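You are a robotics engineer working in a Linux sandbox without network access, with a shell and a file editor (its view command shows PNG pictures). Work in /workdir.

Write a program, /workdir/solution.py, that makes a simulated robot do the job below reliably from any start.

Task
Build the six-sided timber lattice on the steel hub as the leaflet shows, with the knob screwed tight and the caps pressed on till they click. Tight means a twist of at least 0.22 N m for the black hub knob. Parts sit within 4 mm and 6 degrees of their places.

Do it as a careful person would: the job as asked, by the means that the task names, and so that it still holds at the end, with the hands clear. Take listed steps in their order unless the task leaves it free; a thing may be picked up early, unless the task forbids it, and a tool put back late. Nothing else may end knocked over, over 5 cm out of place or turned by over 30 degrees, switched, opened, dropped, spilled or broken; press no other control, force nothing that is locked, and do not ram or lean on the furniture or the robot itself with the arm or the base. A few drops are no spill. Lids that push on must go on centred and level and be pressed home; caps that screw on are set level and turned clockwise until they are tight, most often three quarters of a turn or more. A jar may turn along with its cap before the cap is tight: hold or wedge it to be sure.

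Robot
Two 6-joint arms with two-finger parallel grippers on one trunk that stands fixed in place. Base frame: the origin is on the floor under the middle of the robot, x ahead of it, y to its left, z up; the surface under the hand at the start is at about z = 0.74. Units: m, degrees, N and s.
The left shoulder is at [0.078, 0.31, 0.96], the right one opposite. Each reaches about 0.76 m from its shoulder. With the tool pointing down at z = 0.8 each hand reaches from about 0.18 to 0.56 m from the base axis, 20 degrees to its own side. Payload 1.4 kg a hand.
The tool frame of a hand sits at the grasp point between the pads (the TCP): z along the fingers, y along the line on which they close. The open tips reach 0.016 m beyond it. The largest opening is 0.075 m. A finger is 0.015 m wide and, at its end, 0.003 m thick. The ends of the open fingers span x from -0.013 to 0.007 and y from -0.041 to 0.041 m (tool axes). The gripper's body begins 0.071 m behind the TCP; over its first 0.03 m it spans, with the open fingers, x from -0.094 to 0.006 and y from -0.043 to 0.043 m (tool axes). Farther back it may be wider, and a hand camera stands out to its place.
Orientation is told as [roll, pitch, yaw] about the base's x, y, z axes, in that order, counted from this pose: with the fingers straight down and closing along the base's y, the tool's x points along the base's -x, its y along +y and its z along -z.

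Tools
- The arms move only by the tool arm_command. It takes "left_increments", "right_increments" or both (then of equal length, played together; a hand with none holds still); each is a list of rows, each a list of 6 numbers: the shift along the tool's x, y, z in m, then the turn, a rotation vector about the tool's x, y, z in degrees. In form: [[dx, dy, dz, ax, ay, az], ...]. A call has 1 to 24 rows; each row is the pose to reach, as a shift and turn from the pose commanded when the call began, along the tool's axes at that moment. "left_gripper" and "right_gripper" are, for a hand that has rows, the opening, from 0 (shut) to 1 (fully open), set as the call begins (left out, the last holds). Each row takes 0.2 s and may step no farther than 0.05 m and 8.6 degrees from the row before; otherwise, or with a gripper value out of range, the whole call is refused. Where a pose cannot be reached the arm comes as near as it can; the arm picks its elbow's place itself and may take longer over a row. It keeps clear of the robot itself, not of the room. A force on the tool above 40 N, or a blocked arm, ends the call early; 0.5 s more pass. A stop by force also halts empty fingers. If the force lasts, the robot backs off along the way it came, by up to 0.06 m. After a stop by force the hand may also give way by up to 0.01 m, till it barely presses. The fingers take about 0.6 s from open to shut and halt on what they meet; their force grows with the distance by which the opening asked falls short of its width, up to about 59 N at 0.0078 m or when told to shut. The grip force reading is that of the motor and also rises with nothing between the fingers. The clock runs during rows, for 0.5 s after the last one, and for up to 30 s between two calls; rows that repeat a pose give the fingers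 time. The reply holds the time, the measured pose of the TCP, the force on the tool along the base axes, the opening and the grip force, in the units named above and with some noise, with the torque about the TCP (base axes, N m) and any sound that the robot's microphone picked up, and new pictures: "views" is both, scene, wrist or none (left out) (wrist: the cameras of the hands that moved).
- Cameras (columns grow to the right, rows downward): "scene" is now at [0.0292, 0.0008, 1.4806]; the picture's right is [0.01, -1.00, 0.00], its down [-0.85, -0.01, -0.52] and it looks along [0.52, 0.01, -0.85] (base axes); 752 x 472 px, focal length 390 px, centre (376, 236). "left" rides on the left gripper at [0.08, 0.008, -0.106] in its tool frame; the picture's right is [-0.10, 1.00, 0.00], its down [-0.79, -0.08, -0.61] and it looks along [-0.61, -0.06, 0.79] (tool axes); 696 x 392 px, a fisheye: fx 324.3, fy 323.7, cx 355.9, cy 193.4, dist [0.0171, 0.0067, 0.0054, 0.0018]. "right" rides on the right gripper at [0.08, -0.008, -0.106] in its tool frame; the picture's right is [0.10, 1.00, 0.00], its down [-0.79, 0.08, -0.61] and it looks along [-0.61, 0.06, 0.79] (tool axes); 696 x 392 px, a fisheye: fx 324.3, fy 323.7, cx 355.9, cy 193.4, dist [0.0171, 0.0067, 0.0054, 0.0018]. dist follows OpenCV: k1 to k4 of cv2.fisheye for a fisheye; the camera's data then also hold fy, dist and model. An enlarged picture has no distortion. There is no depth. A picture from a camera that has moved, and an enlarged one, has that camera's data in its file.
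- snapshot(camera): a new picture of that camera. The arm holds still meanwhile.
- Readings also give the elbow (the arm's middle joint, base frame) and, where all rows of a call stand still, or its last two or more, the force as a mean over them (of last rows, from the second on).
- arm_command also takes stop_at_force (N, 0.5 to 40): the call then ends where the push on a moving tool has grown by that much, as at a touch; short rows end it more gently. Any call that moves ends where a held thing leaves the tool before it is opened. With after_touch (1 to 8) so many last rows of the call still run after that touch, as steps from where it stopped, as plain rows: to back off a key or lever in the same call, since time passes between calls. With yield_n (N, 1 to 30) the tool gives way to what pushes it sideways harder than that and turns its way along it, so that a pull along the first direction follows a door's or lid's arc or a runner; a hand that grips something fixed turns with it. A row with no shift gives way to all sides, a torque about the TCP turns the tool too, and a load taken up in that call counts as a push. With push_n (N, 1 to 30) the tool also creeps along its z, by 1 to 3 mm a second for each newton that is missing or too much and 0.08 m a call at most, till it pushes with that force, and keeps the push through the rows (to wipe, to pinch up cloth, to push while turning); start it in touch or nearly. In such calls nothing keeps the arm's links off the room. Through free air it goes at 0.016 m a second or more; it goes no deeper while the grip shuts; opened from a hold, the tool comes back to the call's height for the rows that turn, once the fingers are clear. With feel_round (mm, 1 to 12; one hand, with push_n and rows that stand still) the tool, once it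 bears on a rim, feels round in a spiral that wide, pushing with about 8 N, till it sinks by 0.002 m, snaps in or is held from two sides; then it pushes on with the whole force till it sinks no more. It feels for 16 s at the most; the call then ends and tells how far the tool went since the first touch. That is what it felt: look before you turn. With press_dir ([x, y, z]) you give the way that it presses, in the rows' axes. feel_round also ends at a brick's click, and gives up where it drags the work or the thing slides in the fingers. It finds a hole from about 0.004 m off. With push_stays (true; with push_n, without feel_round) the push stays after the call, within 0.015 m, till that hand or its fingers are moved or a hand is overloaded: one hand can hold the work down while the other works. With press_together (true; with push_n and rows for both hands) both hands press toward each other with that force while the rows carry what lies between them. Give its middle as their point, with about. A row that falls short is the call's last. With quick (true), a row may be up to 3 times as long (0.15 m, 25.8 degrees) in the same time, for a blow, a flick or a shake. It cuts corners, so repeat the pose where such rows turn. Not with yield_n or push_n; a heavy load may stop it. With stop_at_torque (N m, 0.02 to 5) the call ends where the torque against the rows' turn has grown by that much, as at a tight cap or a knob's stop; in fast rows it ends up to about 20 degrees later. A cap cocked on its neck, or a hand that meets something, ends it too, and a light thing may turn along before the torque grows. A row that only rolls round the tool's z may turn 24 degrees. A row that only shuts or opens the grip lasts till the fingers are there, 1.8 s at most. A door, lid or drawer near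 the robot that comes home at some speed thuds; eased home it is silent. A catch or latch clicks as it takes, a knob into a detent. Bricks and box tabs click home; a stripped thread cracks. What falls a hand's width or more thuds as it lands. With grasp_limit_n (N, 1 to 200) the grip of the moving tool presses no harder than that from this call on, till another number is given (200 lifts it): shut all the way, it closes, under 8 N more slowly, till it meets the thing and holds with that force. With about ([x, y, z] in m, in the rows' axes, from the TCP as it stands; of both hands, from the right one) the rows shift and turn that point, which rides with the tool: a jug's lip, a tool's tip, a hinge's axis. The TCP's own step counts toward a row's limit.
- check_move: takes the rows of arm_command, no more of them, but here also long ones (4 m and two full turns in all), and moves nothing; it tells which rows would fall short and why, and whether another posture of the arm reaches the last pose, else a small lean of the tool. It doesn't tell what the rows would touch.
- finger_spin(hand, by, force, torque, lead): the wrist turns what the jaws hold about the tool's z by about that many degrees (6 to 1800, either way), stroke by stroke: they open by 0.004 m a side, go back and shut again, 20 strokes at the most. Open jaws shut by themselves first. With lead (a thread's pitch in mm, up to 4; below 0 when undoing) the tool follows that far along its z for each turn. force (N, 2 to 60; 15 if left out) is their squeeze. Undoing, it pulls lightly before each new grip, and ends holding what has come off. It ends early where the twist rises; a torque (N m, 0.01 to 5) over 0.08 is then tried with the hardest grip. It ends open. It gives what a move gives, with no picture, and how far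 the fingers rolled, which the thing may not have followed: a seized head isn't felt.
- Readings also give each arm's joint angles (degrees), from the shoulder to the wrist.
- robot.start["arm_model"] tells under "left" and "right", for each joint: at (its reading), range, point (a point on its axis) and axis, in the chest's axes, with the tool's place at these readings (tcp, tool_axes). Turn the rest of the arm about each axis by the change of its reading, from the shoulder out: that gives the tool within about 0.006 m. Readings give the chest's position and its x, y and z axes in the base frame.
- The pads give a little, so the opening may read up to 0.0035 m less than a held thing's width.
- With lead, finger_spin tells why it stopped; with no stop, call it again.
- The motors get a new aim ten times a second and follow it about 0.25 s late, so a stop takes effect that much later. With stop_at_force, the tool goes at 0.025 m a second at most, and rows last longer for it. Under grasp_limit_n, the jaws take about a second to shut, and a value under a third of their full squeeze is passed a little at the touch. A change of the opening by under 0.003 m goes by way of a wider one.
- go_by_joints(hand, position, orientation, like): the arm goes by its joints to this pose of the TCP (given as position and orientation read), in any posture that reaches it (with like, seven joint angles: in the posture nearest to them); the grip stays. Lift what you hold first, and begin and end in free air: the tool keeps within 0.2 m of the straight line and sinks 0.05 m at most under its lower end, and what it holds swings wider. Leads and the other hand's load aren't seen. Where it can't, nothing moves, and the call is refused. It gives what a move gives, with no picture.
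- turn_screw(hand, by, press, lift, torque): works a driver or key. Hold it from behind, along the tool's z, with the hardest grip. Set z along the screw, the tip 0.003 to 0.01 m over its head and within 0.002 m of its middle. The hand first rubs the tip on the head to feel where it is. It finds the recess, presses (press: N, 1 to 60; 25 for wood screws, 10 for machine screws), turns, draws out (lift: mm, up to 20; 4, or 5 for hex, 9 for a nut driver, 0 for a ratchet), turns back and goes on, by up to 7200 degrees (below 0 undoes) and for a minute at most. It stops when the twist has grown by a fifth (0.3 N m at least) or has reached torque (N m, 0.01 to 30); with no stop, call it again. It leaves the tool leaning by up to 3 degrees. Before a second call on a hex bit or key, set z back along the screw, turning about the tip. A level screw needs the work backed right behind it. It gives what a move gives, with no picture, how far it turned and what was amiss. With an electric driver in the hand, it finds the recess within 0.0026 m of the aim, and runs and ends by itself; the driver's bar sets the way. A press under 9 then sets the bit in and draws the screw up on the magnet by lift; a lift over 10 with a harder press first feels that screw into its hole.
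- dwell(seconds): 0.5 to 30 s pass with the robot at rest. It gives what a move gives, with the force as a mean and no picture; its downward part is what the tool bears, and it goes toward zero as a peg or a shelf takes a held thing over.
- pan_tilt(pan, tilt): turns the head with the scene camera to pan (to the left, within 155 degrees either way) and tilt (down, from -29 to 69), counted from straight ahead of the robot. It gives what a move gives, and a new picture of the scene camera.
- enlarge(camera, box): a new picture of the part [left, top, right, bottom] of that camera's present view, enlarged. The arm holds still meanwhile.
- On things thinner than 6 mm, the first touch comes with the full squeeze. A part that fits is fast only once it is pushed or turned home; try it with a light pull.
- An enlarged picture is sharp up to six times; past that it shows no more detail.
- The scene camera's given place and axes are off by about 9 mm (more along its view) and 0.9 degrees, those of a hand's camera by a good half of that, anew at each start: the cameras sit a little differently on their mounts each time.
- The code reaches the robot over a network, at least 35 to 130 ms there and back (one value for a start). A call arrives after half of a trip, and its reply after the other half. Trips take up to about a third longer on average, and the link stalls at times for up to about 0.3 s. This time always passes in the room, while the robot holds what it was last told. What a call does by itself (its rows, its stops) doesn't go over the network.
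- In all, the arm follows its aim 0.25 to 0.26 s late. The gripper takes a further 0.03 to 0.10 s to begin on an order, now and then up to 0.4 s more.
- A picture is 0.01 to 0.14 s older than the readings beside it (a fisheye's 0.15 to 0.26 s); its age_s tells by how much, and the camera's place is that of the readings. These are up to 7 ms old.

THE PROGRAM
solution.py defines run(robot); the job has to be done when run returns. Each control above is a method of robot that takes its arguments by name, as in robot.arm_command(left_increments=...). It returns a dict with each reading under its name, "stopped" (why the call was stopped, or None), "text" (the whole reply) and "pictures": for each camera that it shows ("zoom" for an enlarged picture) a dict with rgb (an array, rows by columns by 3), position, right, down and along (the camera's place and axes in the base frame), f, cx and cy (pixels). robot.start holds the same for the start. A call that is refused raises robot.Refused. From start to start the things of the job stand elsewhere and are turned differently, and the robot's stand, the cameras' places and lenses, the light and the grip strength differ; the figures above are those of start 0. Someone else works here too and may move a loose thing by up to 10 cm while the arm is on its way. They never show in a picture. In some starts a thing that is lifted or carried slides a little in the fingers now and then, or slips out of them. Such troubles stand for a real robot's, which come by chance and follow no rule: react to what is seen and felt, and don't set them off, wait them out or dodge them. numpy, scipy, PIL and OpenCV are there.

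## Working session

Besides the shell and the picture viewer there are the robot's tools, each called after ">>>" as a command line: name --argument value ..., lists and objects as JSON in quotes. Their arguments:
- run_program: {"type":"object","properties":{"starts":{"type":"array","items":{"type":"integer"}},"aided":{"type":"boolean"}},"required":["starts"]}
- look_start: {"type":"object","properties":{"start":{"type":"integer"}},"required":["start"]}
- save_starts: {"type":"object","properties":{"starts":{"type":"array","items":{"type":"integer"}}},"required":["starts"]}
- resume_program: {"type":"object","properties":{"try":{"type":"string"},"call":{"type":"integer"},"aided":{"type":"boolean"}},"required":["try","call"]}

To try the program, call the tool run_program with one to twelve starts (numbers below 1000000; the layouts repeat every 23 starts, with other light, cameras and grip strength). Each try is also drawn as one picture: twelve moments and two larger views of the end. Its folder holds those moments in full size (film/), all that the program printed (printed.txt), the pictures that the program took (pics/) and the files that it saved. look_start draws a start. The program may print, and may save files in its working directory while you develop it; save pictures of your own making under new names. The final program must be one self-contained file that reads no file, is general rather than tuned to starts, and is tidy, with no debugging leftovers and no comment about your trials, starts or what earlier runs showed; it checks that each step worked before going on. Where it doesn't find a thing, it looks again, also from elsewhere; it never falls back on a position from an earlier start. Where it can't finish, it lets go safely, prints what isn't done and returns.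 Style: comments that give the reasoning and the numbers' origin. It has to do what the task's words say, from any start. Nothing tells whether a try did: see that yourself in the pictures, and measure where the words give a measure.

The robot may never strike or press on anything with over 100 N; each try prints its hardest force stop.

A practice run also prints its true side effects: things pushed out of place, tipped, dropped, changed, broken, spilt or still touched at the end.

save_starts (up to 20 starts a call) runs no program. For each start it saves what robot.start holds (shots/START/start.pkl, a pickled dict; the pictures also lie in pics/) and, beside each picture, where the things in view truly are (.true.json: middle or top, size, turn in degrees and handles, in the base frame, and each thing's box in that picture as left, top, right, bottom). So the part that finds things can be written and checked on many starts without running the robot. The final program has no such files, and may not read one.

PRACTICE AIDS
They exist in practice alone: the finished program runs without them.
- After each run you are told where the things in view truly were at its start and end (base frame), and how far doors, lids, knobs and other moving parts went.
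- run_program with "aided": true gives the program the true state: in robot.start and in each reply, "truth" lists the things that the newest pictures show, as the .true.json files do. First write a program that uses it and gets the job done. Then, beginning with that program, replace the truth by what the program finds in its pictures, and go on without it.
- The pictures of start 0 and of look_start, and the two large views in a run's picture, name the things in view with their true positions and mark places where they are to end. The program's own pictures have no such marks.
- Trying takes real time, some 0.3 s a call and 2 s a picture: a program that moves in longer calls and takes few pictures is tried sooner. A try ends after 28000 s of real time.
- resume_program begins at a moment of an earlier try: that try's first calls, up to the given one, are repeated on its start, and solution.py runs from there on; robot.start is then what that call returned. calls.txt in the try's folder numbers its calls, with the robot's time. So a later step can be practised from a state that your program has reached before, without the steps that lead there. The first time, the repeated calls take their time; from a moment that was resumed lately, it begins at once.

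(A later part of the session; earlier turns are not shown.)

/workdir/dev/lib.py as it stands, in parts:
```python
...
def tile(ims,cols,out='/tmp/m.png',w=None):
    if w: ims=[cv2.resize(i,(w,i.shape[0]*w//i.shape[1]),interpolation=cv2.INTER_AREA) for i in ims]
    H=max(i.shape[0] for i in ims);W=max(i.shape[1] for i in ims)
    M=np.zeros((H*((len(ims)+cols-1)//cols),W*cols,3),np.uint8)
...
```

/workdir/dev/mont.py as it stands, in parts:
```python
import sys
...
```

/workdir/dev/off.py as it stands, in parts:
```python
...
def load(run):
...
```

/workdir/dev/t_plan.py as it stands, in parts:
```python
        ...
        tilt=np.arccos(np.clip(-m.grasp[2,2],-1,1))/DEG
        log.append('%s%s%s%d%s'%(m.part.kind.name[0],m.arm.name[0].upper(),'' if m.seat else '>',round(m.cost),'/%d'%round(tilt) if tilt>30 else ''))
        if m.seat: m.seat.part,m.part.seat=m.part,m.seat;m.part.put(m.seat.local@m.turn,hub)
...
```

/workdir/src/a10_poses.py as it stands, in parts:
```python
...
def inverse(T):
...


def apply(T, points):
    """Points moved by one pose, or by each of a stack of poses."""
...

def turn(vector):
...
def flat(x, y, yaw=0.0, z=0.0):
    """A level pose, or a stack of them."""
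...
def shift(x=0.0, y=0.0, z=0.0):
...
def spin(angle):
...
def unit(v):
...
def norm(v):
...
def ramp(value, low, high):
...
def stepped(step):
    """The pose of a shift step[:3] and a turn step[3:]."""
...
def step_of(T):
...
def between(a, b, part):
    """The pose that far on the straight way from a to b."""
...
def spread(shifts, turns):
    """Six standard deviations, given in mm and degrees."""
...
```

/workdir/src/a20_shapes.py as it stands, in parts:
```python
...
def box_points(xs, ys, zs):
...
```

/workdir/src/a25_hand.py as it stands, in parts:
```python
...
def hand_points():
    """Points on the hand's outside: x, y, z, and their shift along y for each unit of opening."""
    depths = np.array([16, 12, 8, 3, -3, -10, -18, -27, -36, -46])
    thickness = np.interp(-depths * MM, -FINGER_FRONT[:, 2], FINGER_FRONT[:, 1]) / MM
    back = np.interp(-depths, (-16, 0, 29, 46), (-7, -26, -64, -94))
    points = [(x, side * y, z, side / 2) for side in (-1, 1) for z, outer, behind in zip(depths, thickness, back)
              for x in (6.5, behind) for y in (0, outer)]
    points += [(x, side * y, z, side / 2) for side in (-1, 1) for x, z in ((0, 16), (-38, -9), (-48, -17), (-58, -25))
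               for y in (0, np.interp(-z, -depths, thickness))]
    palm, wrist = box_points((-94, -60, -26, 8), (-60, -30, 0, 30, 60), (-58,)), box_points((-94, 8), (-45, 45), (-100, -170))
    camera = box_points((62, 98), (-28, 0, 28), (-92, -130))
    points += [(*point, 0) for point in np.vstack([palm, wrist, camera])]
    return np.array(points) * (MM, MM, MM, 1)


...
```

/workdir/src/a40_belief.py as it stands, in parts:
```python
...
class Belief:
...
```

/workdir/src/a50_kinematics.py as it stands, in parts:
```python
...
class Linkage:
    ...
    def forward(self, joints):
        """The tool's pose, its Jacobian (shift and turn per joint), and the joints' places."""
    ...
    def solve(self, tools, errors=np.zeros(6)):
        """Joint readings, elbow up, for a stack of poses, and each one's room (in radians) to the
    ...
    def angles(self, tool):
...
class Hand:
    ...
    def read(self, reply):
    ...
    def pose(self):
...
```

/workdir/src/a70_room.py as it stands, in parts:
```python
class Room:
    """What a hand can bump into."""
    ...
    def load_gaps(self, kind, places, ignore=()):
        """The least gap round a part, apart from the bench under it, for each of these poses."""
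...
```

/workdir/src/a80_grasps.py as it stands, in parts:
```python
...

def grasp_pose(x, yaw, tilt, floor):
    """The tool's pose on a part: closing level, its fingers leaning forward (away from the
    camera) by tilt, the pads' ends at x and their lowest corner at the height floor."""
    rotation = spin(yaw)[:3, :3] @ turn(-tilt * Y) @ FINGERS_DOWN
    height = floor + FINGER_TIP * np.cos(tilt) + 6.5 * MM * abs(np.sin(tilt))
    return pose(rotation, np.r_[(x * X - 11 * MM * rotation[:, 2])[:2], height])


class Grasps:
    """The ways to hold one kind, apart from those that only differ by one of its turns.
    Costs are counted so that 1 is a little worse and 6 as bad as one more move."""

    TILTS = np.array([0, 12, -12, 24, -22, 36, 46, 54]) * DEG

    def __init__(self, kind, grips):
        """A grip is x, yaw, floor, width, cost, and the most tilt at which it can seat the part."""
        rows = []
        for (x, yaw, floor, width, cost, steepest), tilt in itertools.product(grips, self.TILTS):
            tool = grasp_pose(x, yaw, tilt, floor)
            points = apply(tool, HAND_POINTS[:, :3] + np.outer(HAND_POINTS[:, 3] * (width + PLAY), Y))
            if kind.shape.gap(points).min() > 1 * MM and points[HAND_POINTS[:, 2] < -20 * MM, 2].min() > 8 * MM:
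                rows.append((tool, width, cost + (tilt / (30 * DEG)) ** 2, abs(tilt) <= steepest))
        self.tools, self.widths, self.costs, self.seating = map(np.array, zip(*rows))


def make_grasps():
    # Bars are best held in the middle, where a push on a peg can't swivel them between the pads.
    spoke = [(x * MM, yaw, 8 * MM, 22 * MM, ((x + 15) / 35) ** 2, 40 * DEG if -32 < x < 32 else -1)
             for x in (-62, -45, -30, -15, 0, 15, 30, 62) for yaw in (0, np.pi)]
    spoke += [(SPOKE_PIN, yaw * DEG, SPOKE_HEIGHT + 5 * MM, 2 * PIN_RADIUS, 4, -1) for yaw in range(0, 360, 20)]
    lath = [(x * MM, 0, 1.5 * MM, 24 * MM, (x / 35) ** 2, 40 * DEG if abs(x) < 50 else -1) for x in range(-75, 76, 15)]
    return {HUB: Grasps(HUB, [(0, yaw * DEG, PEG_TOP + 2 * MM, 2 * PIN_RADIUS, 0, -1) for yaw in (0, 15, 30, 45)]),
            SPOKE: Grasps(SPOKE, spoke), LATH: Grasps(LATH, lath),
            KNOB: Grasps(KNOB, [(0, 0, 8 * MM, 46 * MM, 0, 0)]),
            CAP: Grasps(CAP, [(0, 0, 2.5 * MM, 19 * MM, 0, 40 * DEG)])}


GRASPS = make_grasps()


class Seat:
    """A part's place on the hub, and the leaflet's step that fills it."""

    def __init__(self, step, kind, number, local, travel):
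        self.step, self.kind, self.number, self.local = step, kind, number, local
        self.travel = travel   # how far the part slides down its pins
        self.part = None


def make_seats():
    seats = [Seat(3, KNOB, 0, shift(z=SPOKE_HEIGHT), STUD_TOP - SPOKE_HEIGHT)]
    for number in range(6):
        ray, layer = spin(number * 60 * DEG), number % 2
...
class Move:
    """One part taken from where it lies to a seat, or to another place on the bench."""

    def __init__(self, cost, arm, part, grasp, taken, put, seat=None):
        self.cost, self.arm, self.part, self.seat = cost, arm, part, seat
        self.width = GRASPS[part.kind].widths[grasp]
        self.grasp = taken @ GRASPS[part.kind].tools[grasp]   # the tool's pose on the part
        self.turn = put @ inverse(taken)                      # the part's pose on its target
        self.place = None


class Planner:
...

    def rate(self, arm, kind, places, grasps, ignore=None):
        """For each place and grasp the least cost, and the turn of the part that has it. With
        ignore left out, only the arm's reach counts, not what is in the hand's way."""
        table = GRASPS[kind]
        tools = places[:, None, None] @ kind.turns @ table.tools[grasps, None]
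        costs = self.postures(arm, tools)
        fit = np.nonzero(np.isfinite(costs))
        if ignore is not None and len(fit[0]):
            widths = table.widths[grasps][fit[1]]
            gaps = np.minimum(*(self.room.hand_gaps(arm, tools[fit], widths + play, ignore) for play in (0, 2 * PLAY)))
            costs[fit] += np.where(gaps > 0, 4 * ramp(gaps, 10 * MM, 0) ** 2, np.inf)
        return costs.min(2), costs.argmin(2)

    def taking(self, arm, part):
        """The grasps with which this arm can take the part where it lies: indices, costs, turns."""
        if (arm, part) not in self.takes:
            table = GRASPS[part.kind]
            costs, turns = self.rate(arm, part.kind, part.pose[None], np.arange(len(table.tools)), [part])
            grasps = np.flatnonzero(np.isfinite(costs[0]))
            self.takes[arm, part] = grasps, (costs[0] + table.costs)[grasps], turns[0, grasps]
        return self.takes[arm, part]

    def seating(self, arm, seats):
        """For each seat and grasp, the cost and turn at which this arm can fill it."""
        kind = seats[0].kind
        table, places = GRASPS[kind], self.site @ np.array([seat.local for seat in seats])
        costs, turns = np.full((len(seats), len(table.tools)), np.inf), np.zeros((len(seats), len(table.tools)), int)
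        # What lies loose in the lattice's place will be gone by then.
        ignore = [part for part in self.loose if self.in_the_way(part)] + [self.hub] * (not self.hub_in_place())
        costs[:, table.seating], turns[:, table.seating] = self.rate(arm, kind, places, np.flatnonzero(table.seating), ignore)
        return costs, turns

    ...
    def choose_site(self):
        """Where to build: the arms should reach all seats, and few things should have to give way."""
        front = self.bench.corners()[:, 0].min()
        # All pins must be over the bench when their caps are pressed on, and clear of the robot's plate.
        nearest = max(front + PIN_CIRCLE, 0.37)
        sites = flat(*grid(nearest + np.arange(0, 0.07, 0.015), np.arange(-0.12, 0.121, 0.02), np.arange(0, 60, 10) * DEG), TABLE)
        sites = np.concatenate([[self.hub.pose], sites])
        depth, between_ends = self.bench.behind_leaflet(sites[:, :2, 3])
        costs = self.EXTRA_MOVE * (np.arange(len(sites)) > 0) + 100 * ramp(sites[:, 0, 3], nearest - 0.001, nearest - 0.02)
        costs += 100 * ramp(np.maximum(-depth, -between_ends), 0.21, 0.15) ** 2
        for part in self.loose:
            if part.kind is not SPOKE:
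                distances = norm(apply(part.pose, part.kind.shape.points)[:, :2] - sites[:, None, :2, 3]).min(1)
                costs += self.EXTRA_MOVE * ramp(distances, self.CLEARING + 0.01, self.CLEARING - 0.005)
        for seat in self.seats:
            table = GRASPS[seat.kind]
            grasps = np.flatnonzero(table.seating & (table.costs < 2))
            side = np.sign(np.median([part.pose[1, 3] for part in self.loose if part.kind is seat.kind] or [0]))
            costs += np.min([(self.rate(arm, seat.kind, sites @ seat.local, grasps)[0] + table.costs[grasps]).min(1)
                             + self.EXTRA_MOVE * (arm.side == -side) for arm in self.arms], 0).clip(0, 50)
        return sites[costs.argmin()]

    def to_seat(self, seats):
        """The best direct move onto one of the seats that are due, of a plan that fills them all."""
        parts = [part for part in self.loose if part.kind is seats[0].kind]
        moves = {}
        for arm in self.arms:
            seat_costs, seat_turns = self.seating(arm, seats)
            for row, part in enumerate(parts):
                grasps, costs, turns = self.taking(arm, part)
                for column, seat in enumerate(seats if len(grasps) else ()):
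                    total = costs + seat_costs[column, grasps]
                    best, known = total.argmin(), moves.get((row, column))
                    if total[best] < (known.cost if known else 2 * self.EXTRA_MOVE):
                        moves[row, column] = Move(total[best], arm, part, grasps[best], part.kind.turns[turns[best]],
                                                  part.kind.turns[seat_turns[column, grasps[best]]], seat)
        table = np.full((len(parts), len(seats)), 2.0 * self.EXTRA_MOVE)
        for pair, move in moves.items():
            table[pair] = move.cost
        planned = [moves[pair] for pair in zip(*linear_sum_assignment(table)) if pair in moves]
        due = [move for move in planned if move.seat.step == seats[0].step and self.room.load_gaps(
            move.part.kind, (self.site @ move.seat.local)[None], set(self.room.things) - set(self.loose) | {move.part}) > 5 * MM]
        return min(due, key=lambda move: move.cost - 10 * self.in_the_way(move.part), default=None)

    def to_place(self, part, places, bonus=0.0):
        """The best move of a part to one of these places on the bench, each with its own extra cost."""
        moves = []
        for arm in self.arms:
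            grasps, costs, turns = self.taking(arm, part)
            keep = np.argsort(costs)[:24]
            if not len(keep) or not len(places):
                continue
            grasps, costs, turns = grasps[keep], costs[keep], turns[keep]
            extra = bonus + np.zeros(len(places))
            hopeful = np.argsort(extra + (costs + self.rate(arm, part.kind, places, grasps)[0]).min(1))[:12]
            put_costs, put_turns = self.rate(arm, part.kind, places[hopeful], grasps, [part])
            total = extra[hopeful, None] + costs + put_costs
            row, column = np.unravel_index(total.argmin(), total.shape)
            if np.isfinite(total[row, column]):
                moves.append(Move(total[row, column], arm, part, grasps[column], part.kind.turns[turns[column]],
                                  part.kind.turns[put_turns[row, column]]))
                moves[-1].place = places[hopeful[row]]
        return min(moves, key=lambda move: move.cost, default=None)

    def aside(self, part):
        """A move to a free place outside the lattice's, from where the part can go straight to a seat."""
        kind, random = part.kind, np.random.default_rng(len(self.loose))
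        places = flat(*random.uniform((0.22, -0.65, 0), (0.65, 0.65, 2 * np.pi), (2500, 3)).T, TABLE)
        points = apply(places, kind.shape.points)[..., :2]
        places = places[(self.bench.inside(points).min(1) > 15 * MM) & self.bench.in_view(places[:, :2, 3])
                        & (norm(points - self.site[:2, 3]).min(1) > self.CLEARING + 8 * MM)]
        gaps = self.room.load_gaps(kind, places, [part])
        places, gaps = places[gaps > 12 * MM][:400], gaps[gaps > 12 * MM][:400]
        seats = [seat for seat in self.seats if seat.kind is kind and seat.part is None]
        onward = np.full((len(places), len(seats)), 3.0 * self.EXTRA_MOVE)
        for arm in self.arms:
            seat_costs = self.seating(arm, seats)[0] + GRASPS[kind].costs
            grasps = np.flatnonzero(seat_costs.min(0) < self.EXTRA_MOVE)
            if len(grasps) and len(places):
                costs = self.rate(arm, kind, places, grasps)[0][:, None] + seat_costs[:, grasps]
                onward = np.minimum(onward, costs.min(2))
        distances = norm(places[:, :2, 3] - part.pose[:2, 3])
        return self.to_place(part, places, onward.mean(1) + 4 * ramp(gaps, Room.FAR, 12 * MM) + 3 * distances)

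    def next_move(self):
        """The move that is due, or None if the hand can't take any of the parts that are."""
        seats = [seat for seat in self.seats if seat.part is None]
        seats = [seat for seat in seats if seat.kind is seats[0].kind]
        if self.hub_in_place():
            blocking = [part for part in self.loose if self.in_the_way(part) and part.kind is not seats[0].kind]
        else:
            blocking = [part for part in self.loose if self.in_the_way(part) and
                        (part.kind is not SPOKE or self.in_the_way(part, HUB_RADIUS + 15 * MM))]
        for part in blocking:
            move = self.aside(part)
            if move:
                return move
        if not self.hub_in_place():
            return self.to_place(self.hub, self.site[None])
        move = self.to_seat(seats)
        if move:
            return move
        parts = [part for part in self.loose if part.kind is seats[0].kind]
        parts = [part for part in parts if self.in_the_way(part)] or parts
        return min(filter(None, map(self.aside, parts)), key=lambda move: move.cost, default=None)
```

```bash
cd /workdir && python3 - <<'E'
p='src/a80_grasps.py';s=open(p).read()
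s=s.replace('''def grasp_pose(x, yaw, tilt, floor):''','''def grasp_pose(x, y, yaw, tilt, floor):''')
s=s.replace("the pads' ends at x and their","the pads' ends at x, y and their")
s=s.replace("np.r_[(x * X - 11 * MM * rotation[:, 2])[:2], height])","np.r_[(x, y) - 11 * MM * rotation[:2, 2], height])")
s=s.replace("TILTS = np.array([0, 12, -12, 24, -22, 36, 46, 54]) * DEG","TILTS = np.array([0, 12, -12, 24, -22, 36, 46, 54, 60, 66]) * DEG")
s=s.replace('''        """A grip is x, yaw, floor, width, cost, and the most tilt at which it can seat the part."""
        rows = []
        for (x, yaw, floor, width, cost, steepest), tilt in itertools.product(grips, self.TILTS):
            tool = grasp_pose(x, yaw, tilt, floor)
''','''        """A grip is x, y, yaw, floor, width, cost, and the most tilt at which it can seat the part."""
        self.kind, rows = kind, []
        for (x, y, yaw, floor, width, cost, steepest), tilt in itertools.product(grips, self.TILTS):
            tool = grasp_pose(x, y, yaw, tilt, floor)
''')
s=s.replace("> 1 * MM and points","> 0.5 * MM and points")
a=s.index('def make_grasps');b=s.index('class Seat:')
s=s[:a]+'''def make_grasps():
    # Bars are best held in the middle, where a push on a peg can't swivel them between the pads.
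    spoke = [(x * MM, 0, yaw, 8 * MM, 22 * MM, ((x + 15) / 35) ** 2, 40 * DEG if -32 < x < 32 else -1)
             for x in (-62, -45, -30, -15, 0, 15, 30, 62) for yaw in (0, np.pi)]
    # By its pin a spoke can be taken from any side, and with the arm stretched out nearly level.
    spoke += [(SPOKE_PIN, 0, yaw * DEG, floor * MM, 2 * PIN_RADIUS, cost, -1)
              for yaw in range(0, 360, 20) for floor, cost in ((32, 4), (44, 6))]
    lath = [(x * MM, 0, 0, 1.5 * MM, 24 * MM, (x / 35) ** 2, 40 * DEG if abs(x) < 50 else -1) for x in range(-75, 76, 15)]
    hub = [(0, 0, yaw * DEG, PEG_TOP + 2 * MM, 2 * PIN_RADIUS, 0, -1) for yaw in (0, 15, 30, 45)]
    return {HUB: Grasps(HUB, hub), SPOKE: Grasps(SPOKE, spoke), LATH: Grasps(LATH, lath),
            KNOB: Grasps(KNOB, [(0, 0, 0, 8 * MM, 46 * MM, 0, 0)]),
            CAP: Grasps(CAP, [(0, 0, 0, 2.5 * MM, 19 * MM, 0, 40 * DEG)])}


def make_rakes():
    """Where shut fingers can reach over a bar that lies across their way, and pull it nearer."""
    def behind(sides, floor):
        return [(x * MM, side * y * MM, side * yaw * DEG, floor, 0, (y - 20) / 4 + ((yaw - 90) / 40) ** 2, -1)
                for side in sides for x in (-60, -30, 0, 30, 60) for y in (20, 26, 32) for yaw in range(30, 151, 20)]

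    return {LATH: Grasps(LATH, behind([1], 2 * MM)), SPOKE: Grasps(SPOKE, behind([1, -1], 15 * MM))}


GRASPS, RAKES = make_grasps(), make_rakes()


'''+s[b:]
s=s.replace('''    def __init__(self, cost, arm, part, grasp, taken, put, seat=None):
        self.cost, self.arm, self.part, self.seat = cost, arm, part, seat
        self.width = GRASPS[part.kind].widths[grasp]
        self.grasp = taken @ GRASPS[part.kind].tools[grasp]   # the tool's pose on the part
        self.turn = put @ inverse(taken)                      # the part's pose on its target
        self.place = None
''','''    def __init__(self, cost, arm, part, table, grasp, taken, put, seat=None, place=None):
        self.cost, self.arm, self.part, self.seat, self.place = cost, arm, part, seat, place
        self.width, turns = table.widths[grasp], part.kind.turns
        self.grasp = turns[taken] @ table.tools[grasp]    # the tool's pose on the part
        self.turn = turns[put] @ inverse(turns[taken])    # the part's pose on its seat or place
''')
s=s.replace('''    def rate(self, arm, kind, places, grasps, ignore=None):''','''    def rate(self, arm, table, places, grasps, ignore=None):''')
s=s.replace('''        table = GRASPS[kind]
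        tools = places[:, None, None] @ kind.turns @''','''        tools = places[:, None, None] @ table.kind.turns @''')
s=s.replace("self.rate(arm, part.kind, part.pose[None]","self.rate(arm, table, part.pose[None]")
s=s.replace("self.rate(arm, kind, places, np.flat","self.rate(arm, table, places, np.flat")
s=s.replace("self.rate(arm, seat.kind, sites","self.rate(arm, table, sites")
s=s.replace("self.rate(arm, part.kind, places","self.rate(arm, GRASPS[part.kind], places")
s=s.replace("self.rate(arm, kind, places, grasps)","self.rate(arm, GRASPS[kind], places, grasps)")
s=s.replace('''Move(total[best], arm, part, grasps[best], part.kind.turns[turns[best]],
                                                  part.kind.turns[seat_turns[column, grasps[best]]], seat)''','''Move(total[best], arm, part, GRASPS[part.kind], grasps[best], turns[best],
                                                  seat_turns[column, grasps[best]], seat=seat)''')
s=s.replace('''                moves.append(Move(total[row, column], arm, part, grasps[column], part.kind.turns[turns[column]],
                                  part.kind.turns[put_turns[row, column]]))
                moves[-1].place = places[hopeful[row]]
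''','''                moves.append(Move(total[row, column], arm, part, GRASPS[part.kind], grasps[column], turns[column],
                                  put_turns[row, column], place=places[hopeful[row]]))
''')
s=s.replace('''        table = np.full((len(parts), len(seats)), 2.0 * self.EXTRA_MOVE)
''','''        table = np.tile([self.EXTRA_MOVE * (4.0 if seat.step == seats[0].step else 2.0) for seat in seats], (len(parts), 1))
''')
s=s.replace('''    def aside(self, part):
        """A move to a free place outside the lattice's, from where the part can go straight to a seat."""''','''    def aside(self, part, due=None):
        """A move to a free place outside the lattice's, from where the part can go straight to
        most seats of its kind, and surely to one of those of the step that is due."""''')
s=s.replace('''        return self.to_place(part, places, onward.mean(1) + 4 * ramp(gaps, Room.FAR, 12 * MM) + 3 * distances)
''','''        costs = onward.mean(1) + 4 * ramp(gaps, Room.FAR, 12 * MM) + 3 * distances
        return self.to_place(part, places, costs + 3 * onward[:, [seat.step == due for seat in seats]].min(1) if due else costs)

    def rake(self, part):
        """A pull that brings a bar nearer; the move's place is where the bar should come to."""
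        moves = []
        for arm in self.arms if part.kind in RAKES else ():
            table = RAKES[part.kind]
            grasps = np.arange(len(table.tools))
            costs, turns = self.rate(arm, table, part.pose[None], grasps, [])
            for way, length in itertools.product((0, 0.5, -0.5), (0.07, 0.04)):
                place = shift(*apply(spin(way), length * unit((arm.linkage.base - part.pose[:3, 3]) * (1, 1, 0)))) @ part.pose
                total = costs[0] + table.costs + abs(way) - 50 * length
                total += 8 * ramp(self.room.load_gaps(part.kind, place[None], [part])[0], 10 * MM, -5 * MM)
                # The fingers must be behind the bar, as seen along the pull.
                sides = (part.kind.turns[turns[0]] @ table.tools)[:, 1, 3] * (inverse(part.pose) @ place)[1, 3]
                total[sides >= 0] = np.inf
                if np.isfinite(total.min()):
                    best = total.argmin()
                    moves.append(Move(total[best], arm, part, table, best, turns[0, best], turns[0, best], place=place))
        return min(moves, key=lambda move: move.cost, default=None)
''')
s=s.replace('''        return min(filter(None, map(self.aside, parts)), key=lambda move: move.cost, default=None)
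''','''        for moves in ((self.aside(part, seats[0].step) for part in parts), map(self.rake, parts)):
            move = min(filter(None, moves), key=lambda move: move.cost, default=None)
            if move:
                return move
        return None
''')
s=s.replace("move = self.aside(part)\n","move = self.aside(part) or self.rake(part)\n")
open(p,'w').write(s)
p='src/a25_hand.py';s=open(p).read()
s=s.replace("box_points((62, 98), (-28, 0, 28), (-92, -130))","box_points((64, 96), (-26, 0, 26), (-96, -130))")
open(p,'w').write(s)
E
cd dev; sed -i "s/'' if m.seat else '>'/'' if m.seat else '>' if m.width else '~'/" t_plan.py; export OMP_NUM_THREADS=1 OPENBLAS_NUM_THREADS=1; (python3 t_plan.py 0 4 6 2 > /tmp/o1 2>&1 &  python3 t_plan.py 8 9 10 11 > /tmp/o2 2>&1; wait); cat /tmp/o1 /tmp/o2 | cut -c1-300
```

```text
{'hub': (32, np.int64(0)), 'spoke': (434, np.int64(59)), 'lath': (77, np.int64(42)), 'knob': (7, np.int64(1)), 'cap': (7, np.int64(6))}
0 [0.42 0.02] 20 27 t3+13 sL>6 hR>0 sL1 sL1 sL0 sL1 sL3/36 sL>14/60 sL1 kR>4 kR1 lR0 lR1 lR2/36 lR0 lR0 lR>11/46 lL0 cL2 cL2 cL2 cL>14/46 cR2 cL>15/46 cL3 cL>16/46 cR3
4 [0.43 0.04] 10 27 t3+12 lR>2 lR>5 cL>1 hL>1 sL1 sL0 sL0 sL1 sL>11/46 sL1 sR>13/46 sR1 kR>7/46 kL1 lR1 lR1 lL3/36 lR2/36 lR2 lR>10/46 lL0 cL2 cL3 cL3 cL3 cL3 cL4/36
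6 [0.4  0.06] 20 24 t3+10 lL>3 hL>0 sL0 sL0 sL1 sL1 sL1/36 sL>7/46 sL1 kR1 lR0 lR0 lL1 lL0 lL>12/46 lL0 lR~1/36 lR2/36 cL2 cL2 cL3 cL3 cL3 cL4/36
2 [0.37 0.  ] 50 26 t3+18 lR>2 lR>2 lR>3 cR>1 cL>1 hL>1 sR0 sL0 sL0 sL1 sL1 sL>11/54 sL0 kR0 lR0 lR0 lR2 lR0 lR1 lR1 cR2 cL2 cL3 cL3 cL3 cL3
{'hub': (32, np.int64(0)), 'spoke': (434, np.int64(59)), 'lath': (77, np.int64(42)), 'knob': (7, np.int64(1)), 'cap': (7, np.int64(6))}
8 [0.37 0.1 ] 30 26 t3+15 sL>5 sR>3 cL>1 hL>0 sL0 sL1 sL2 sL0 sL0 sR1 kR1 lR0 lR0 lR>3 lL1 lR1 lR2/36 lR~4/46 lR>12/46 lR2/36 cL2 cL2 cL2 cL2 cL2 cR4/36
9 [ 0.38 -0.06] 40 26 t3+16 lR>1 cR>1 cL>1 hR>0 sR0 sL0 sR1 sL0 sR1 !!spoke r0.70 a-62 n[0, 0] kR>2 kR0 lR0 lR0 lR1 lR0 lR~0 lR1 lR~1/36 lR1 cR2 cL2 cL2 cR3 cL3 cL3
10 [ 0.37 -0.06] 40 27 t3+12 lR>1 lR>2 lR>2 lL>9/36 hL>0 sL0 sL1 sL1 sL1 sL>9 sL1 sL>11/54 sL1 kR1 lR0 lR0 lR1 lL0 lR0 lR~1/36 lR2 cL2 cL2 cL2 cL2 cL4/36 cL4/36
11 [0.37 0.1 ] 30 24 t3+12 lL>2 cR>1 hR>1 sL1 sL1 sL1 sL0 sL0 sL1 kR1 lL1 lR1 lR2 lL0 lR0 lR~1/36 lR3/36 cL2 cL2 cR2 cL2 cL4/36 cL>13/46 cL2
```

```bash
cd /workdir && python3 - <<'E'
import pickle
L=pickle.load(open('runs/007_start1/log.pkl','rb'))
for n,name,kw,d in L[:3]+[l for l in L if l[1]=='check_move'][:1]: print(name,{k:v for k,v in d.items() if k not in('pictures','arm_model','truth')} if n!=1 else d['text'])
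L=pickle.load(open('runs/006_start1/log.pkl','rb'));print({d.get('stopped') for _,_,_,d in L})
L=pickle.load(open('runs/004_start1/log.pkl','rb'));print({d.get('stopped') for _,_,_,d in L})
E
```

```text
start {'stopped': None, 'text': 'time: 0.0\nleft_position: [0.2761, 0.5744, 0.9591]\nleft_orientation: [0.9, 0.2, 0.0]\nleft_wrist_force: [-0.2, -0.6, 0.4]\nleft_torque: [0.04, 0.01, 0.0]\nleft_opening: 0.0752\nleft_finger_force: 0.1\nleft_joint angles: [-46.2, 23.2, 0.0, 81.4, 75.0, 90.7, -46.2]\nleft_elbow: [0.1466, 0.391, 1.2035]\nright_position: [0.3198, -0.0975, 0.9579]\nright_orientation: [0.0, -0.3, 0.2]\nright_wrist_force: [0.5, 0.0, -0.5]\nright_torque: [0.01, -0.02, 0.01]\nright_opening: 0.0751\nright_finger_force: 0.0\nright_joint angles: [33.8, 20.5, 0.0, 85.3, 74.0, 90.2, 33.6]\nright_elbow: [0.1546, -0.2354, 1.2058]\nchest position: [-0.0002, 0.0001, 0.96]\nchest axes: [[1.0, -0.0004, 0.0], [0.0004, 1.0, 0.0], [0.0, 0.0, 1.0]]\nhead pan, tilt: [12.6, 62.3]', 'time': 0.0, 'left_position': [0.2761, 0.5744, 0.9591], 'left_orientation': [0.9, 0.2, 0.0], 'left_wrist_force': [-0.2, -0.6, 0.4], 'left_torque': [0.04, 0.01, 0.0], 'left_opening': 0.0752, 'left_finger_force': 0.1, 'left_joint angles': [-46.2, 23.2, 0.0, 81.4, 75.0, 90.7, -46.2], 'left_elbow': [0.1466, 0.391, 1.2035], 'right_position': [0.3198, -0.0975, 0.9579], 'right_orientation': [0.0, -0.3, 0.2], 'right_wrist_force': [0.5, 0.0, -0.5], 'right_torque': [0.01, -0.02, 0.01], 'right_opening': 0.0751, 'right_finger_force': 0.0, 'right_joint angles': [33.8, 20.5, 0.0, 85.3, 74.0, 90.2, 33.6], 'right_elbow': [0.1546, -0.2354, 1.2058], 'chest position': [-0.0002, 0.0001, 0.96], 'chest axes': [[1.0, -0.0004, 0.0], [0.0004, 1.0, 0.0], [0.0, 0.0, 1.0]], 'head pan, tilt': [12.6, 62.3]}
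go_by_joints time: 1.4
left_position: [0.363, 0.3013, 0.949]
left_orientation: [-0.2, -0.1, 0.2]
left_wrist_force: [3.6, 0.6, 0.7]
left_torque: [-0.03, -0.02, -0.07]
left_opening: 0.0752
left_finger_force: 0.1
left_joint angles: [-0.3, 16.6, 0.0, 92.6, 70.8, 89.8, -0.1]
left_elbow: [0.1548, 0.2985, 1.2117]
right_position: [0.3198, -0.0974, 0.9579]
right_orientation: [0.0, -0.3, 0.2]
right_wrist_force: [0.6, -0.1, 0.6]
right_torque: [-0.02, -0.02, -0.02]
right_opening: 0.0751
right_finger_force: 0.1
right_joint angles: [33.8, 20.5, 0.0, 85.3, 74.0, 90.2, 33.6]
right_elbow: [0.1546, -0.2354, 1.2058]
chest position: [-0.0002, 0.0001, 0.96]
chest axes: [[1.0, -0.0001, 0.0], [0.0001, 1.0, 0.0], [0.0, 0.0, 1.0]]
head pan, tilt: [12.6, 62.3]
arm_command {'stopped': None, 'text': "time: 2.8\nleft_position: [0.3616, 0.3004, 0.949]\nleft_orientation: [-0.2, 0.0, 0.0]\nleft_wrist_force: [1.8, 0.1, 0.2]\nleft_mean force: [1.89, 0.39, 0.35]\nleft_torque: [-0.05, -0.01, 0.0]\nleft_opening: 0.0752\nleft_finger_force: 0.0\nleft_joint angles: [-0.1, 16.4, 0.0, 92.8, 70.8, 89.8, -0.1]\nleft_elbow: [0.1548, 0.2985, 1.2117]\nright_position: [0.3199, -0.0975, 0.9579]\nright_orientation: [-0.1, -0.3, 0.2]\nright_wrist_force: [-0.7, 0.2, 0.7]\nright_mean force: [0.26, 0.07, -0.14]\nright_torque: [-0.03, 0.01, -0.01]\nright_opening: 0.0751\nright_finger_force: 0.1\nright_joint angles: [33.8, 20.5, 0.0, 85.3, 74.0, 90.2, 33.6]\nright_elbow: [0.1546, -0.2354, 1.2058]\nleft joints allow a turn about the tool's z of: [120.0, -120.0]\nchest position: [-0.0002, 0.0001, 0.96]\nchest axes: [[1.0, 0.0, 0.0], [0.0, 1.0, 0.0], [0.0, 0.0, 1.0]]\nhead pan, tilt: [12.6, 62.3]", 'time': 2.8, 'left_position': [0.3616, 0.3004, 0.949], 'left_orientation': [-0.2, 0.0, 0.0], 'left_wrist_force': [1.8, 0.1, 0.2], 'left_mean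 force': [1.89, 0.39, 0.35], 'left_torque': [-0.05, -0.01, 0.0], 'left_opening': 0.0752, 'left_finger_force': 0.0, 'left_joint angles': [-0.1, 16.4, 0.0, 92.8, 70.8, 89.8, -0.1], 'left_elbow': [0.1548, 0.2985, 1.2117], 'right_position': [0.3199, -0.0975, 0.9579], 'right_orientation': [-0.1, -0.3, 0.2], 'right_wrist_force': [-0.7, 0.2, 0.7], 'right_mean force': [0.26, 0.07, -0.14], 'right_torque': [-0.03, 0.01, -0.01], 'right_opening': 0.0751, 'right_finger_force': 0.1, 'right_joint angles': [33.8, 20.5, 0.0, 85.3, 74.0, 90.2, 33.6], 'right_elbow': [0.1546, -0.2354, 1.2058], "left joints allow a turn about the tool's z of": [120.0, -120.0], 'chest position': [-0.0002, 0.0001, 0.96], 'chest axes': [[1.0, 0.0, 0.0], [0.0, 1.0, 0.0], [0.0, 0.0, 1.0]], 'head pan, tilt': [12.6, 62.3]}
check_move {'stopped': None, 'text': "left hand would fall short: row 10, 11, 12, 13, 14, 15 (row 10: the arm would meet the robot's body; short by 0.008 m and 0.0 degrees; no clear posture reaches the last pose from here)", 'left hand would fall short': "row 10, 11, 12, 13, 14, 15 (row 10: the arm would meet the robot's body; short by 0.008 m and 0.0 degrees; no clear posture reaches the last pose from here)"}
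{None}
{None}
```

```bash
cd /workdir && cat > src/a90_arm.py <<'E'

# ----------------------------------------------------------------------------
# Moving an arm
# ----------------------------------------------------------------------------

class Setback(Exception):
    """A step didn't work; the program has to look round and plan anew."""


def line(a, b, step):
    """The poses after a on the straight way to b, at most step (m) apart, or a like turn."""
    way = step_of(inverse(a) @ b)
    count = int(np.ceil(max(norm(way[:3]), 0.25 * norm(way[3:]), 1e-9) / step))
    return [between(a, b, (k + 1) / count) for k in range(count)]


class Arm(Hand):
    """A soft joint only moves once its command is ahead of it by what its friction takes. So
    each joint's command leads by that much while it moves, and by the bend that a load causes."""

    STIFFNESS = np.array([80, 80, 80, 10, 10, 10])   # N m for each radian

    def __init__(self, call, belief, start, name):
        super().__init__(belief, start, name)
        self.call = call
        self.slack = np.array([0.25, 0.5, 0.45, 0.5, 0.45, 0.45]) * DEG
        self.command = self.reading   # rows count from the pose last commanded, which isn't told
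        self.held = None

    def aim(self, reading, lead=0.0, push=0.0):
        """The command that holds the tool at a reading, pushing down with that force."""
        joints = self.linkage.angles(reading)
        tool, jacobian, _ = self.linkage.forward(joints)
        lead = lead + jacobian[2] * (9.81 * self.load - push) / self.STIFFNESS
        return self.linkage.forward(joints + lead)[0] @ inverse(tool) @ reading

    def play(self, commands, opening=None, **options):
        """Send these commanded poses, in as many rows and calls as the robot's limits ask for."""
        poses = [self.command]
        for command in commands:
            way = step_of(inverse(poses[-1]) @ command)
            count = int(max(norm(way[:3]) / 0.047, norm(way[3:]) / (8 * DEG))) + 1
            poses += [between(poses[-1], command, (k + 1) / count) for k in range(count)]
        if opening is not None:
            options[self.name + "_gripper"] = float(np.clip(opening / FULL_OPENING, 0, 1))
        views = options.pop("views", "none")
        for first in range(1, len(poses), 24):
            chunk = poses[first:first + 24]
            rows = [(step_of(inverse(self.command) @ T) / spread(1000, 1)).tolist() for T in chunk]
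            reply = self.call("arm_command", **{self.name + "_increments": rows}, **options,
                              views=views if first + 24 >= len(poses) else "none")
            self.command = chunk[-1]
            if reply["stopped"]:
                self.command = self.aim(self.reading)
                raise Setback(f"the {self.name} arm was stopped: {reply['stopped']}")
        return reply

    def follow(self, readings, wait=2, **options):
        """Go through these readings, wait there for so many rows, and ease off."""
        at, sides, commands = self.linkage.angles(self.reading), np.zeros(6), []
        for reading, joints in zip(readings, self.linkage.solve(np.array(readings))[0]):
            moving = abs(joints - at) > 0.04 * DEG
            sides, at = np.where(moving, np.sign(joints - at), sides), np.where(moving, joints, at)
            commands.append(self.aim(reading, sides * self.slack))
        self.sides = sides
        return self.play(commands + commands[-1:] * wait + [self.aim(readings[-1])], **options)
E
cat > dev/e6.py <<'E'
def run(robot):
    import pickle
    B=Belief();arms=[];log=[];rng=np.random.default_rng(1)
    def call(name,**kw):
        r=getattr(robot,name)(**kw)
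        for a in arms: a.read(r)
        return r
    arms+=[Arm(call,B,robot.start,h) for h in('left','right')]
    a=arms[0]
    for P in(flat(.40,.2,-.3,.88)@pose(FINGERS_DOWN),flat(.5,.02,.2,.9)@pose(turn(-.45*Y)@FINGERS_DOWN)):
        a.follow(line(a.reading,P,.03))
        for k in range(36):
            size=[.001,.003,.02][k%3];wait=[0,2,5][k//3%3]
            T=stepped(np.r_[rng.normal(size=3)*size,0,0,0])@(P if size>.01 else a.reading)@stepped(np.r_[0,0,0,rng.normal(size=3)*size*3])
            q0=a.linkage.angles(a.reading);a.follow(line(a.reading,T,.012),wait);q1=a.linkage.angles(a.reading);R=a.reading
            if k%4==0: call('dwell',seconds=3)
            log.append(dict(size=size,wait=wait,q0=q0,q1=q1,q2=a.linkage.angles(a.reading),qt=a.linkage.angles(T),s=a.sides,T=T,R=R,dw=k%4==0,F=a.force))
    pickle.dump(log,open('log.pkl','wb'))
E
cat src/a*.py dev/e6.py > solution.py
```

```text
(no output)
```

>>> run_program --starts '[1,4]'

```text
start 1: the program crashed; ended at 129 s after 62 calls; force stops 2, the hardest at 40 N; side effects: none; picture: runs/009_start1/film.png
truly, at the start (base frame, m): steel hub middle [0.37, 0.112, 0.76], turned 160.0 degrees; dark spoke middle [0.385, 0.256, 0.77], turned -11.0 degrees; dark spoke middle [0.325, 0.432, 0.77], turned 86.0 degrees; dark spoke middle [0.708, 0.408, 0.77], turned 179.0 degrees; dark spoke middle [0.405, 0.368, 0.77], turned -117.0 degrees; dark spoke middle [0.547, 0.32, 0.77], turned 17.0 degrees; dark spoke middle [0.595, 0.507, 0.77], turned 70.0 degrees; pale lath middle [0.552, 0.0, 0.745], turned 176.0 degrees; pale lath middle [0.275, -0.127, 0.745], turned -97.0 degrees; pale lath middle [0.359, -0.079, 0.745], turned -96.0 degrees; pale lath middle [0.421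, -0.167, 0.745], turned -93.0 degrees; pale lath middle [0.562, -0.165, 0.745], turned -138.0 degrees; pale lath middle [0.58, -0.325, 0.745], turned 172.0 degrees; orange pin cap middle [0.277, 0.594, 0.748], turned -1.0 degrees; orange pin cap middle [0.23, 0.353, 0.748], turned 93.0 degrees; orange pin cap middle [0.33, 0.583, 0.748], turned 102.0 degrees
truly, at the end (base frame, m): steel hub middle [0.37, 0.112, 0.76], turned 160.0 degrees; dark spoke middle [0.385, 0.256, 0.77], turned -11.0 degrees; dark spoke middle [0.325, 0.432, 0.77], turned 86.0 degrees; dark spoke middle [0.708, 0.408, 0.77], turned 179.0 degrees; dark spoke middle [0.405, 0.368, 0.77], turned -117.0 degrees; dark spoke middle [0.547, 0.32, 0.77], turned 17.0 degrees; dark spoke middle [0.595, 0.507, 0.77], turned 70.0 degrees; pale lath middle [0.552, 0.0, 0.745], turned 176.0 degrees; pale lath middle [0.275, -0.127, 0.745], turned -97.0 degrees; pale lath middle [0.359, -0.079, 0.745], turned -96.0 degrees; pale lath middle [0.421, -0.167, 0.745], turned -93.0 degrees; pale lath middle [0.562, -0.165, 0.745], turned -138.0 degrees; pale lath middle [0.58, -0.325, 0.745], turned 172.0 degrees; orange pin cap middle [0.277, 0.594, 0.748], turned -1.0 degrees; orange pin cap middle [0.23, 0.353, 0.748], turned 93.0 degrees; orange pin cap middle [0.33, 0.583, 0.748], turned 102.0 degrees
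Traceback (most recent call last):
  File "solution.py", line 1562, in run
    q0=a.linkage.angles(a.reading);a.follow(line(a.reading,T,.012),wait);q1=a.linkage.angles(a.reading);R=a.reading
                                   ~~~~~~~~^^^^^^^^^^^^^^^^^^^^^^^^^^^^^
  File "solution.py", line 1547, in follow
    return self.play(commands + commands[-1:] * wait + [self.aim(readings[-1])], **options)
           ~~~~~~~~~^^^^^^^^^^^^^^^^^^^^^^^^^^^^^^^^^^^^^^^^^^^^^^^^^^^^^^^^^^^^^^^^^^^^^^^
  File "solution.py", line 1536, in play
    raise Setback(f"the {self.name} arm was stopped: {reply['stopped']}")
<run_path>.Setback: the left arm was stopped: stopped in row 1 (left hand): the arm was blocked (hand on something outside); the commanded pose is now the measured one

start 4: the program ran to its end; ended at 196 s after 92 calls; force stops 0; side effects: none; picture: runs/009_start4/film.png
truly, at the start (base frame, m): steel hub middle [0.511, 0.047, 0.76], turned -18.0 degrees; dark spoke middle [0.476, 0.547, 0.77], turned -65.0 degrees; dark spoke middle [0.559, 0.208, 0.77], turned -136.0 degrees; dark spoke middle [0.411, 0.393, 0.77], turned -26.0 degrees; dark spoke middle [0.444, 0.308, 0.77], turned -179.0 degrees; dark spoke middle [0.67, -0.035, 0.77], turned -89.0 degrees; dark spoke middle [0.726, 0.369, 0.77], turned -150.0 degrees; pale lath middle [0.368, -0.025, 0.745], turned 96.0 degrees; pale lath middle [0.459, -0.316, 0.745], turned -74.0 degrees; pale lath middle [0.444, -0.119, 0.745], turned -82.0 degrees; pale lath middle [0.546, -0.476, 0.745], turned -105.0 degrees; pale lath middle [0.563, -0.284, 0.745], turned -91.0 degrees; pale lath middle [0.675, -0.26, 0.745], turned -123.0 degrees; orange pin cap middle [0.557, 0.346, 0.748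], turned 35.0 degrees; orange pin cap middle [0.526, 0.397, 0.748], turned -38.0 degrees; orange pin cap middle [0.583, 0.431, 0.748], turned 119.0 degrees
truly, at the end (base frame, m): steel hub middle [0.511, 0.047, 0.76], turned -18.0 degrees; dark spoke middle [0.476, 0.547, 0.77], turned -65.0 degrees; dark spoke middle [0.559, 0.208, 0.77], turned -136.0 degrees; dark spoke middle [0.411, 0.393, 0.77], turned -26.0 degrees; dark spoke middle [0.444, 0.308, 0.77], turned -179.0 degrees; dark spoke middle [0.67, -0.035, 0.77], turned -89.0 degrees; dark spoke middle [0.726, 0.369, 0.77], turned -150.0 degrees; pale lath middle [0.368, -0.025, 0.745], turned 96.0 degrees; pale lath middle [0.459, -0.316, 0.745], turned -74.0 degrees; pale lath middle [0.444, -0.119, 0.745], turned -82.0 degrees; pale lath middle [0.546, -0.476, 0.745], turned -105.0 degrees; pale lath middle [0.563, -0.284, 0.745], turned -91.0 degrees; pale lath middle [0.675, -0.26, 0.745], turned -123.0 degrees; orange pin cap middle [0.557, 0.346, 0.748], turned 35.0 degrees; orange pin cap middle [0.526, 0.397, 0.748], turned -38.0 degrees; orange pin cap middle [0.583, 0.431, 0.748], turned 119.0 degrees
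```

```bash
cd /workdir && tail -8 runs/009_start1/calls.txt | cut -c1-250; ls runs/009_start1/film; python3 - <<'E'
import pickle,numpy as np
np.set_printoptions(precision=2,suppress=True,linewidth=170)
L=pickle.load(open('runs/009_start4/log.pkl','rb'))
for size in(.001,.003,.02):
  for w in(0,2,5):
    l=[x for x in L if x['size']==size and x['wait']==w]
    e=np.degrees([x['q1']-x['qt'] for x in l]);s=np.array([x['s'] for x in l])
    print(size,w,'over',(e*s).mean(0),'sd',(e-(e*s).mean(0)*s).std(0),'mean',e.mean(0),'mm',np.sqrt(np.mean([np.square(x['R'][:3,3]-x['T'][:3,3]) for x in l],0))*1e3)
print(np.degrees([x['q2']-x['q1'] for x in L if x['dw']]).std(0))
E
python3 dev/mont.py 3 500 $(ls runs/009_start1/film/* | tail -4 | head -3)
```

```text
55 116.5 s arm_command
56 118.6 s arm_command
57 120.6 s arm_command
58 123.6 s arm_command
59 125.5 s dwell
60 126.7 s arm_command
61 128.0 s arm_command
62 128.7 s arm_command
00_0s.png
01_11s.png
02_24s.png
03_36s.png
04_50s.png
05_64s.png
06_71s.png
07_83s.png
08_95s.png
09_108s.png
10_121s.png
11_129s.png
0.001 0 over [-0.01  0.15  0.94  0.72 -0.01  0.11] sd [0.07 0.29 1.35 1.31 0.17 0.19] mean [-0.01 -0.19  0.8  -0.55 -0.01 -0.08] mm [1.67 1.89 5.29]
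0.001 2 over [0.02 0.24 0.94 0.74 0.22 0.05] sd [0.06 0.56 1.86 1.42 0.13 0.23] mean [-0.04 -0.23  0.82 -0.53 -0.08 -0.05] mm [1.55 2.1  4.43]
0.001 5 over [0.02 1.24 3.07 0.87 0.06 0.15] sd [0.06 2.33 4.51 3.23 0.16 0.17] mean [-0.04 -1.11  2.74 -1.64  0.01 -0.17] mm [2.32 2.32 5.03]
0.003 0 over [-0.05  0.05  0.63  0.4   0.03 -0.01] sd [0.06 0.27 1.4  1.3  0.2  0.21] mean [-0.03 -0.03  0.4  -0.41 -0.07 -0.09] mm [1.25 1.95 4.57]
0.003 2 over [-0.    0.28  0.88  0.73  0.11  0.17] sd [0.15 0.5  1.71 1.53 0.07 0.28] mean [-0.03 -0.25  0.78 -0.57 -0.05 -0.06] mm [1.61 2.08 3.99]
0.003 5 over [-0.01 -0.41 -0.72 -0.3   0.02  0.05] sd [0.05 1.49 3.86 2.45 0.17 0.24] mean [-0.06 -0.66  2.13 -1.47  0.01 -0.16] mm [2.56 2.56 6.39]
0.02 0 over [-0.13 -0.53 -0.96 -0.6  -0.03 -0.09] sd [0.08 0.71 2.   1.56 0.09 0.25] mean [-0.06 -0.31  0.85 -0.52 -0.01 -0.15] mm [1.81 1.71 3.84]
0.02 2 over [-0.03 -0.01 -1.24 -0.77  0.12  0.06] sd [0.09 0.69 2.33 1.54 0.15 0.36] mean [-0.11 -0.22  1.16 -0.74  0.04 -0.27] mm [3.32 4.04 7.1 ]
0.02 5 over [-0.02 -0.41 -0.78 -0.33  0.1   0.1 ] sd [0.06 2.29 5.56 3.53 0.19 0.24] mean [ 0.   -0.95  2.45 -1.47  0.06 -0.13] mm [2.5  2.62 5.88]
[0.05 0.1  0.17 0.13 0.05 0.05]
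```

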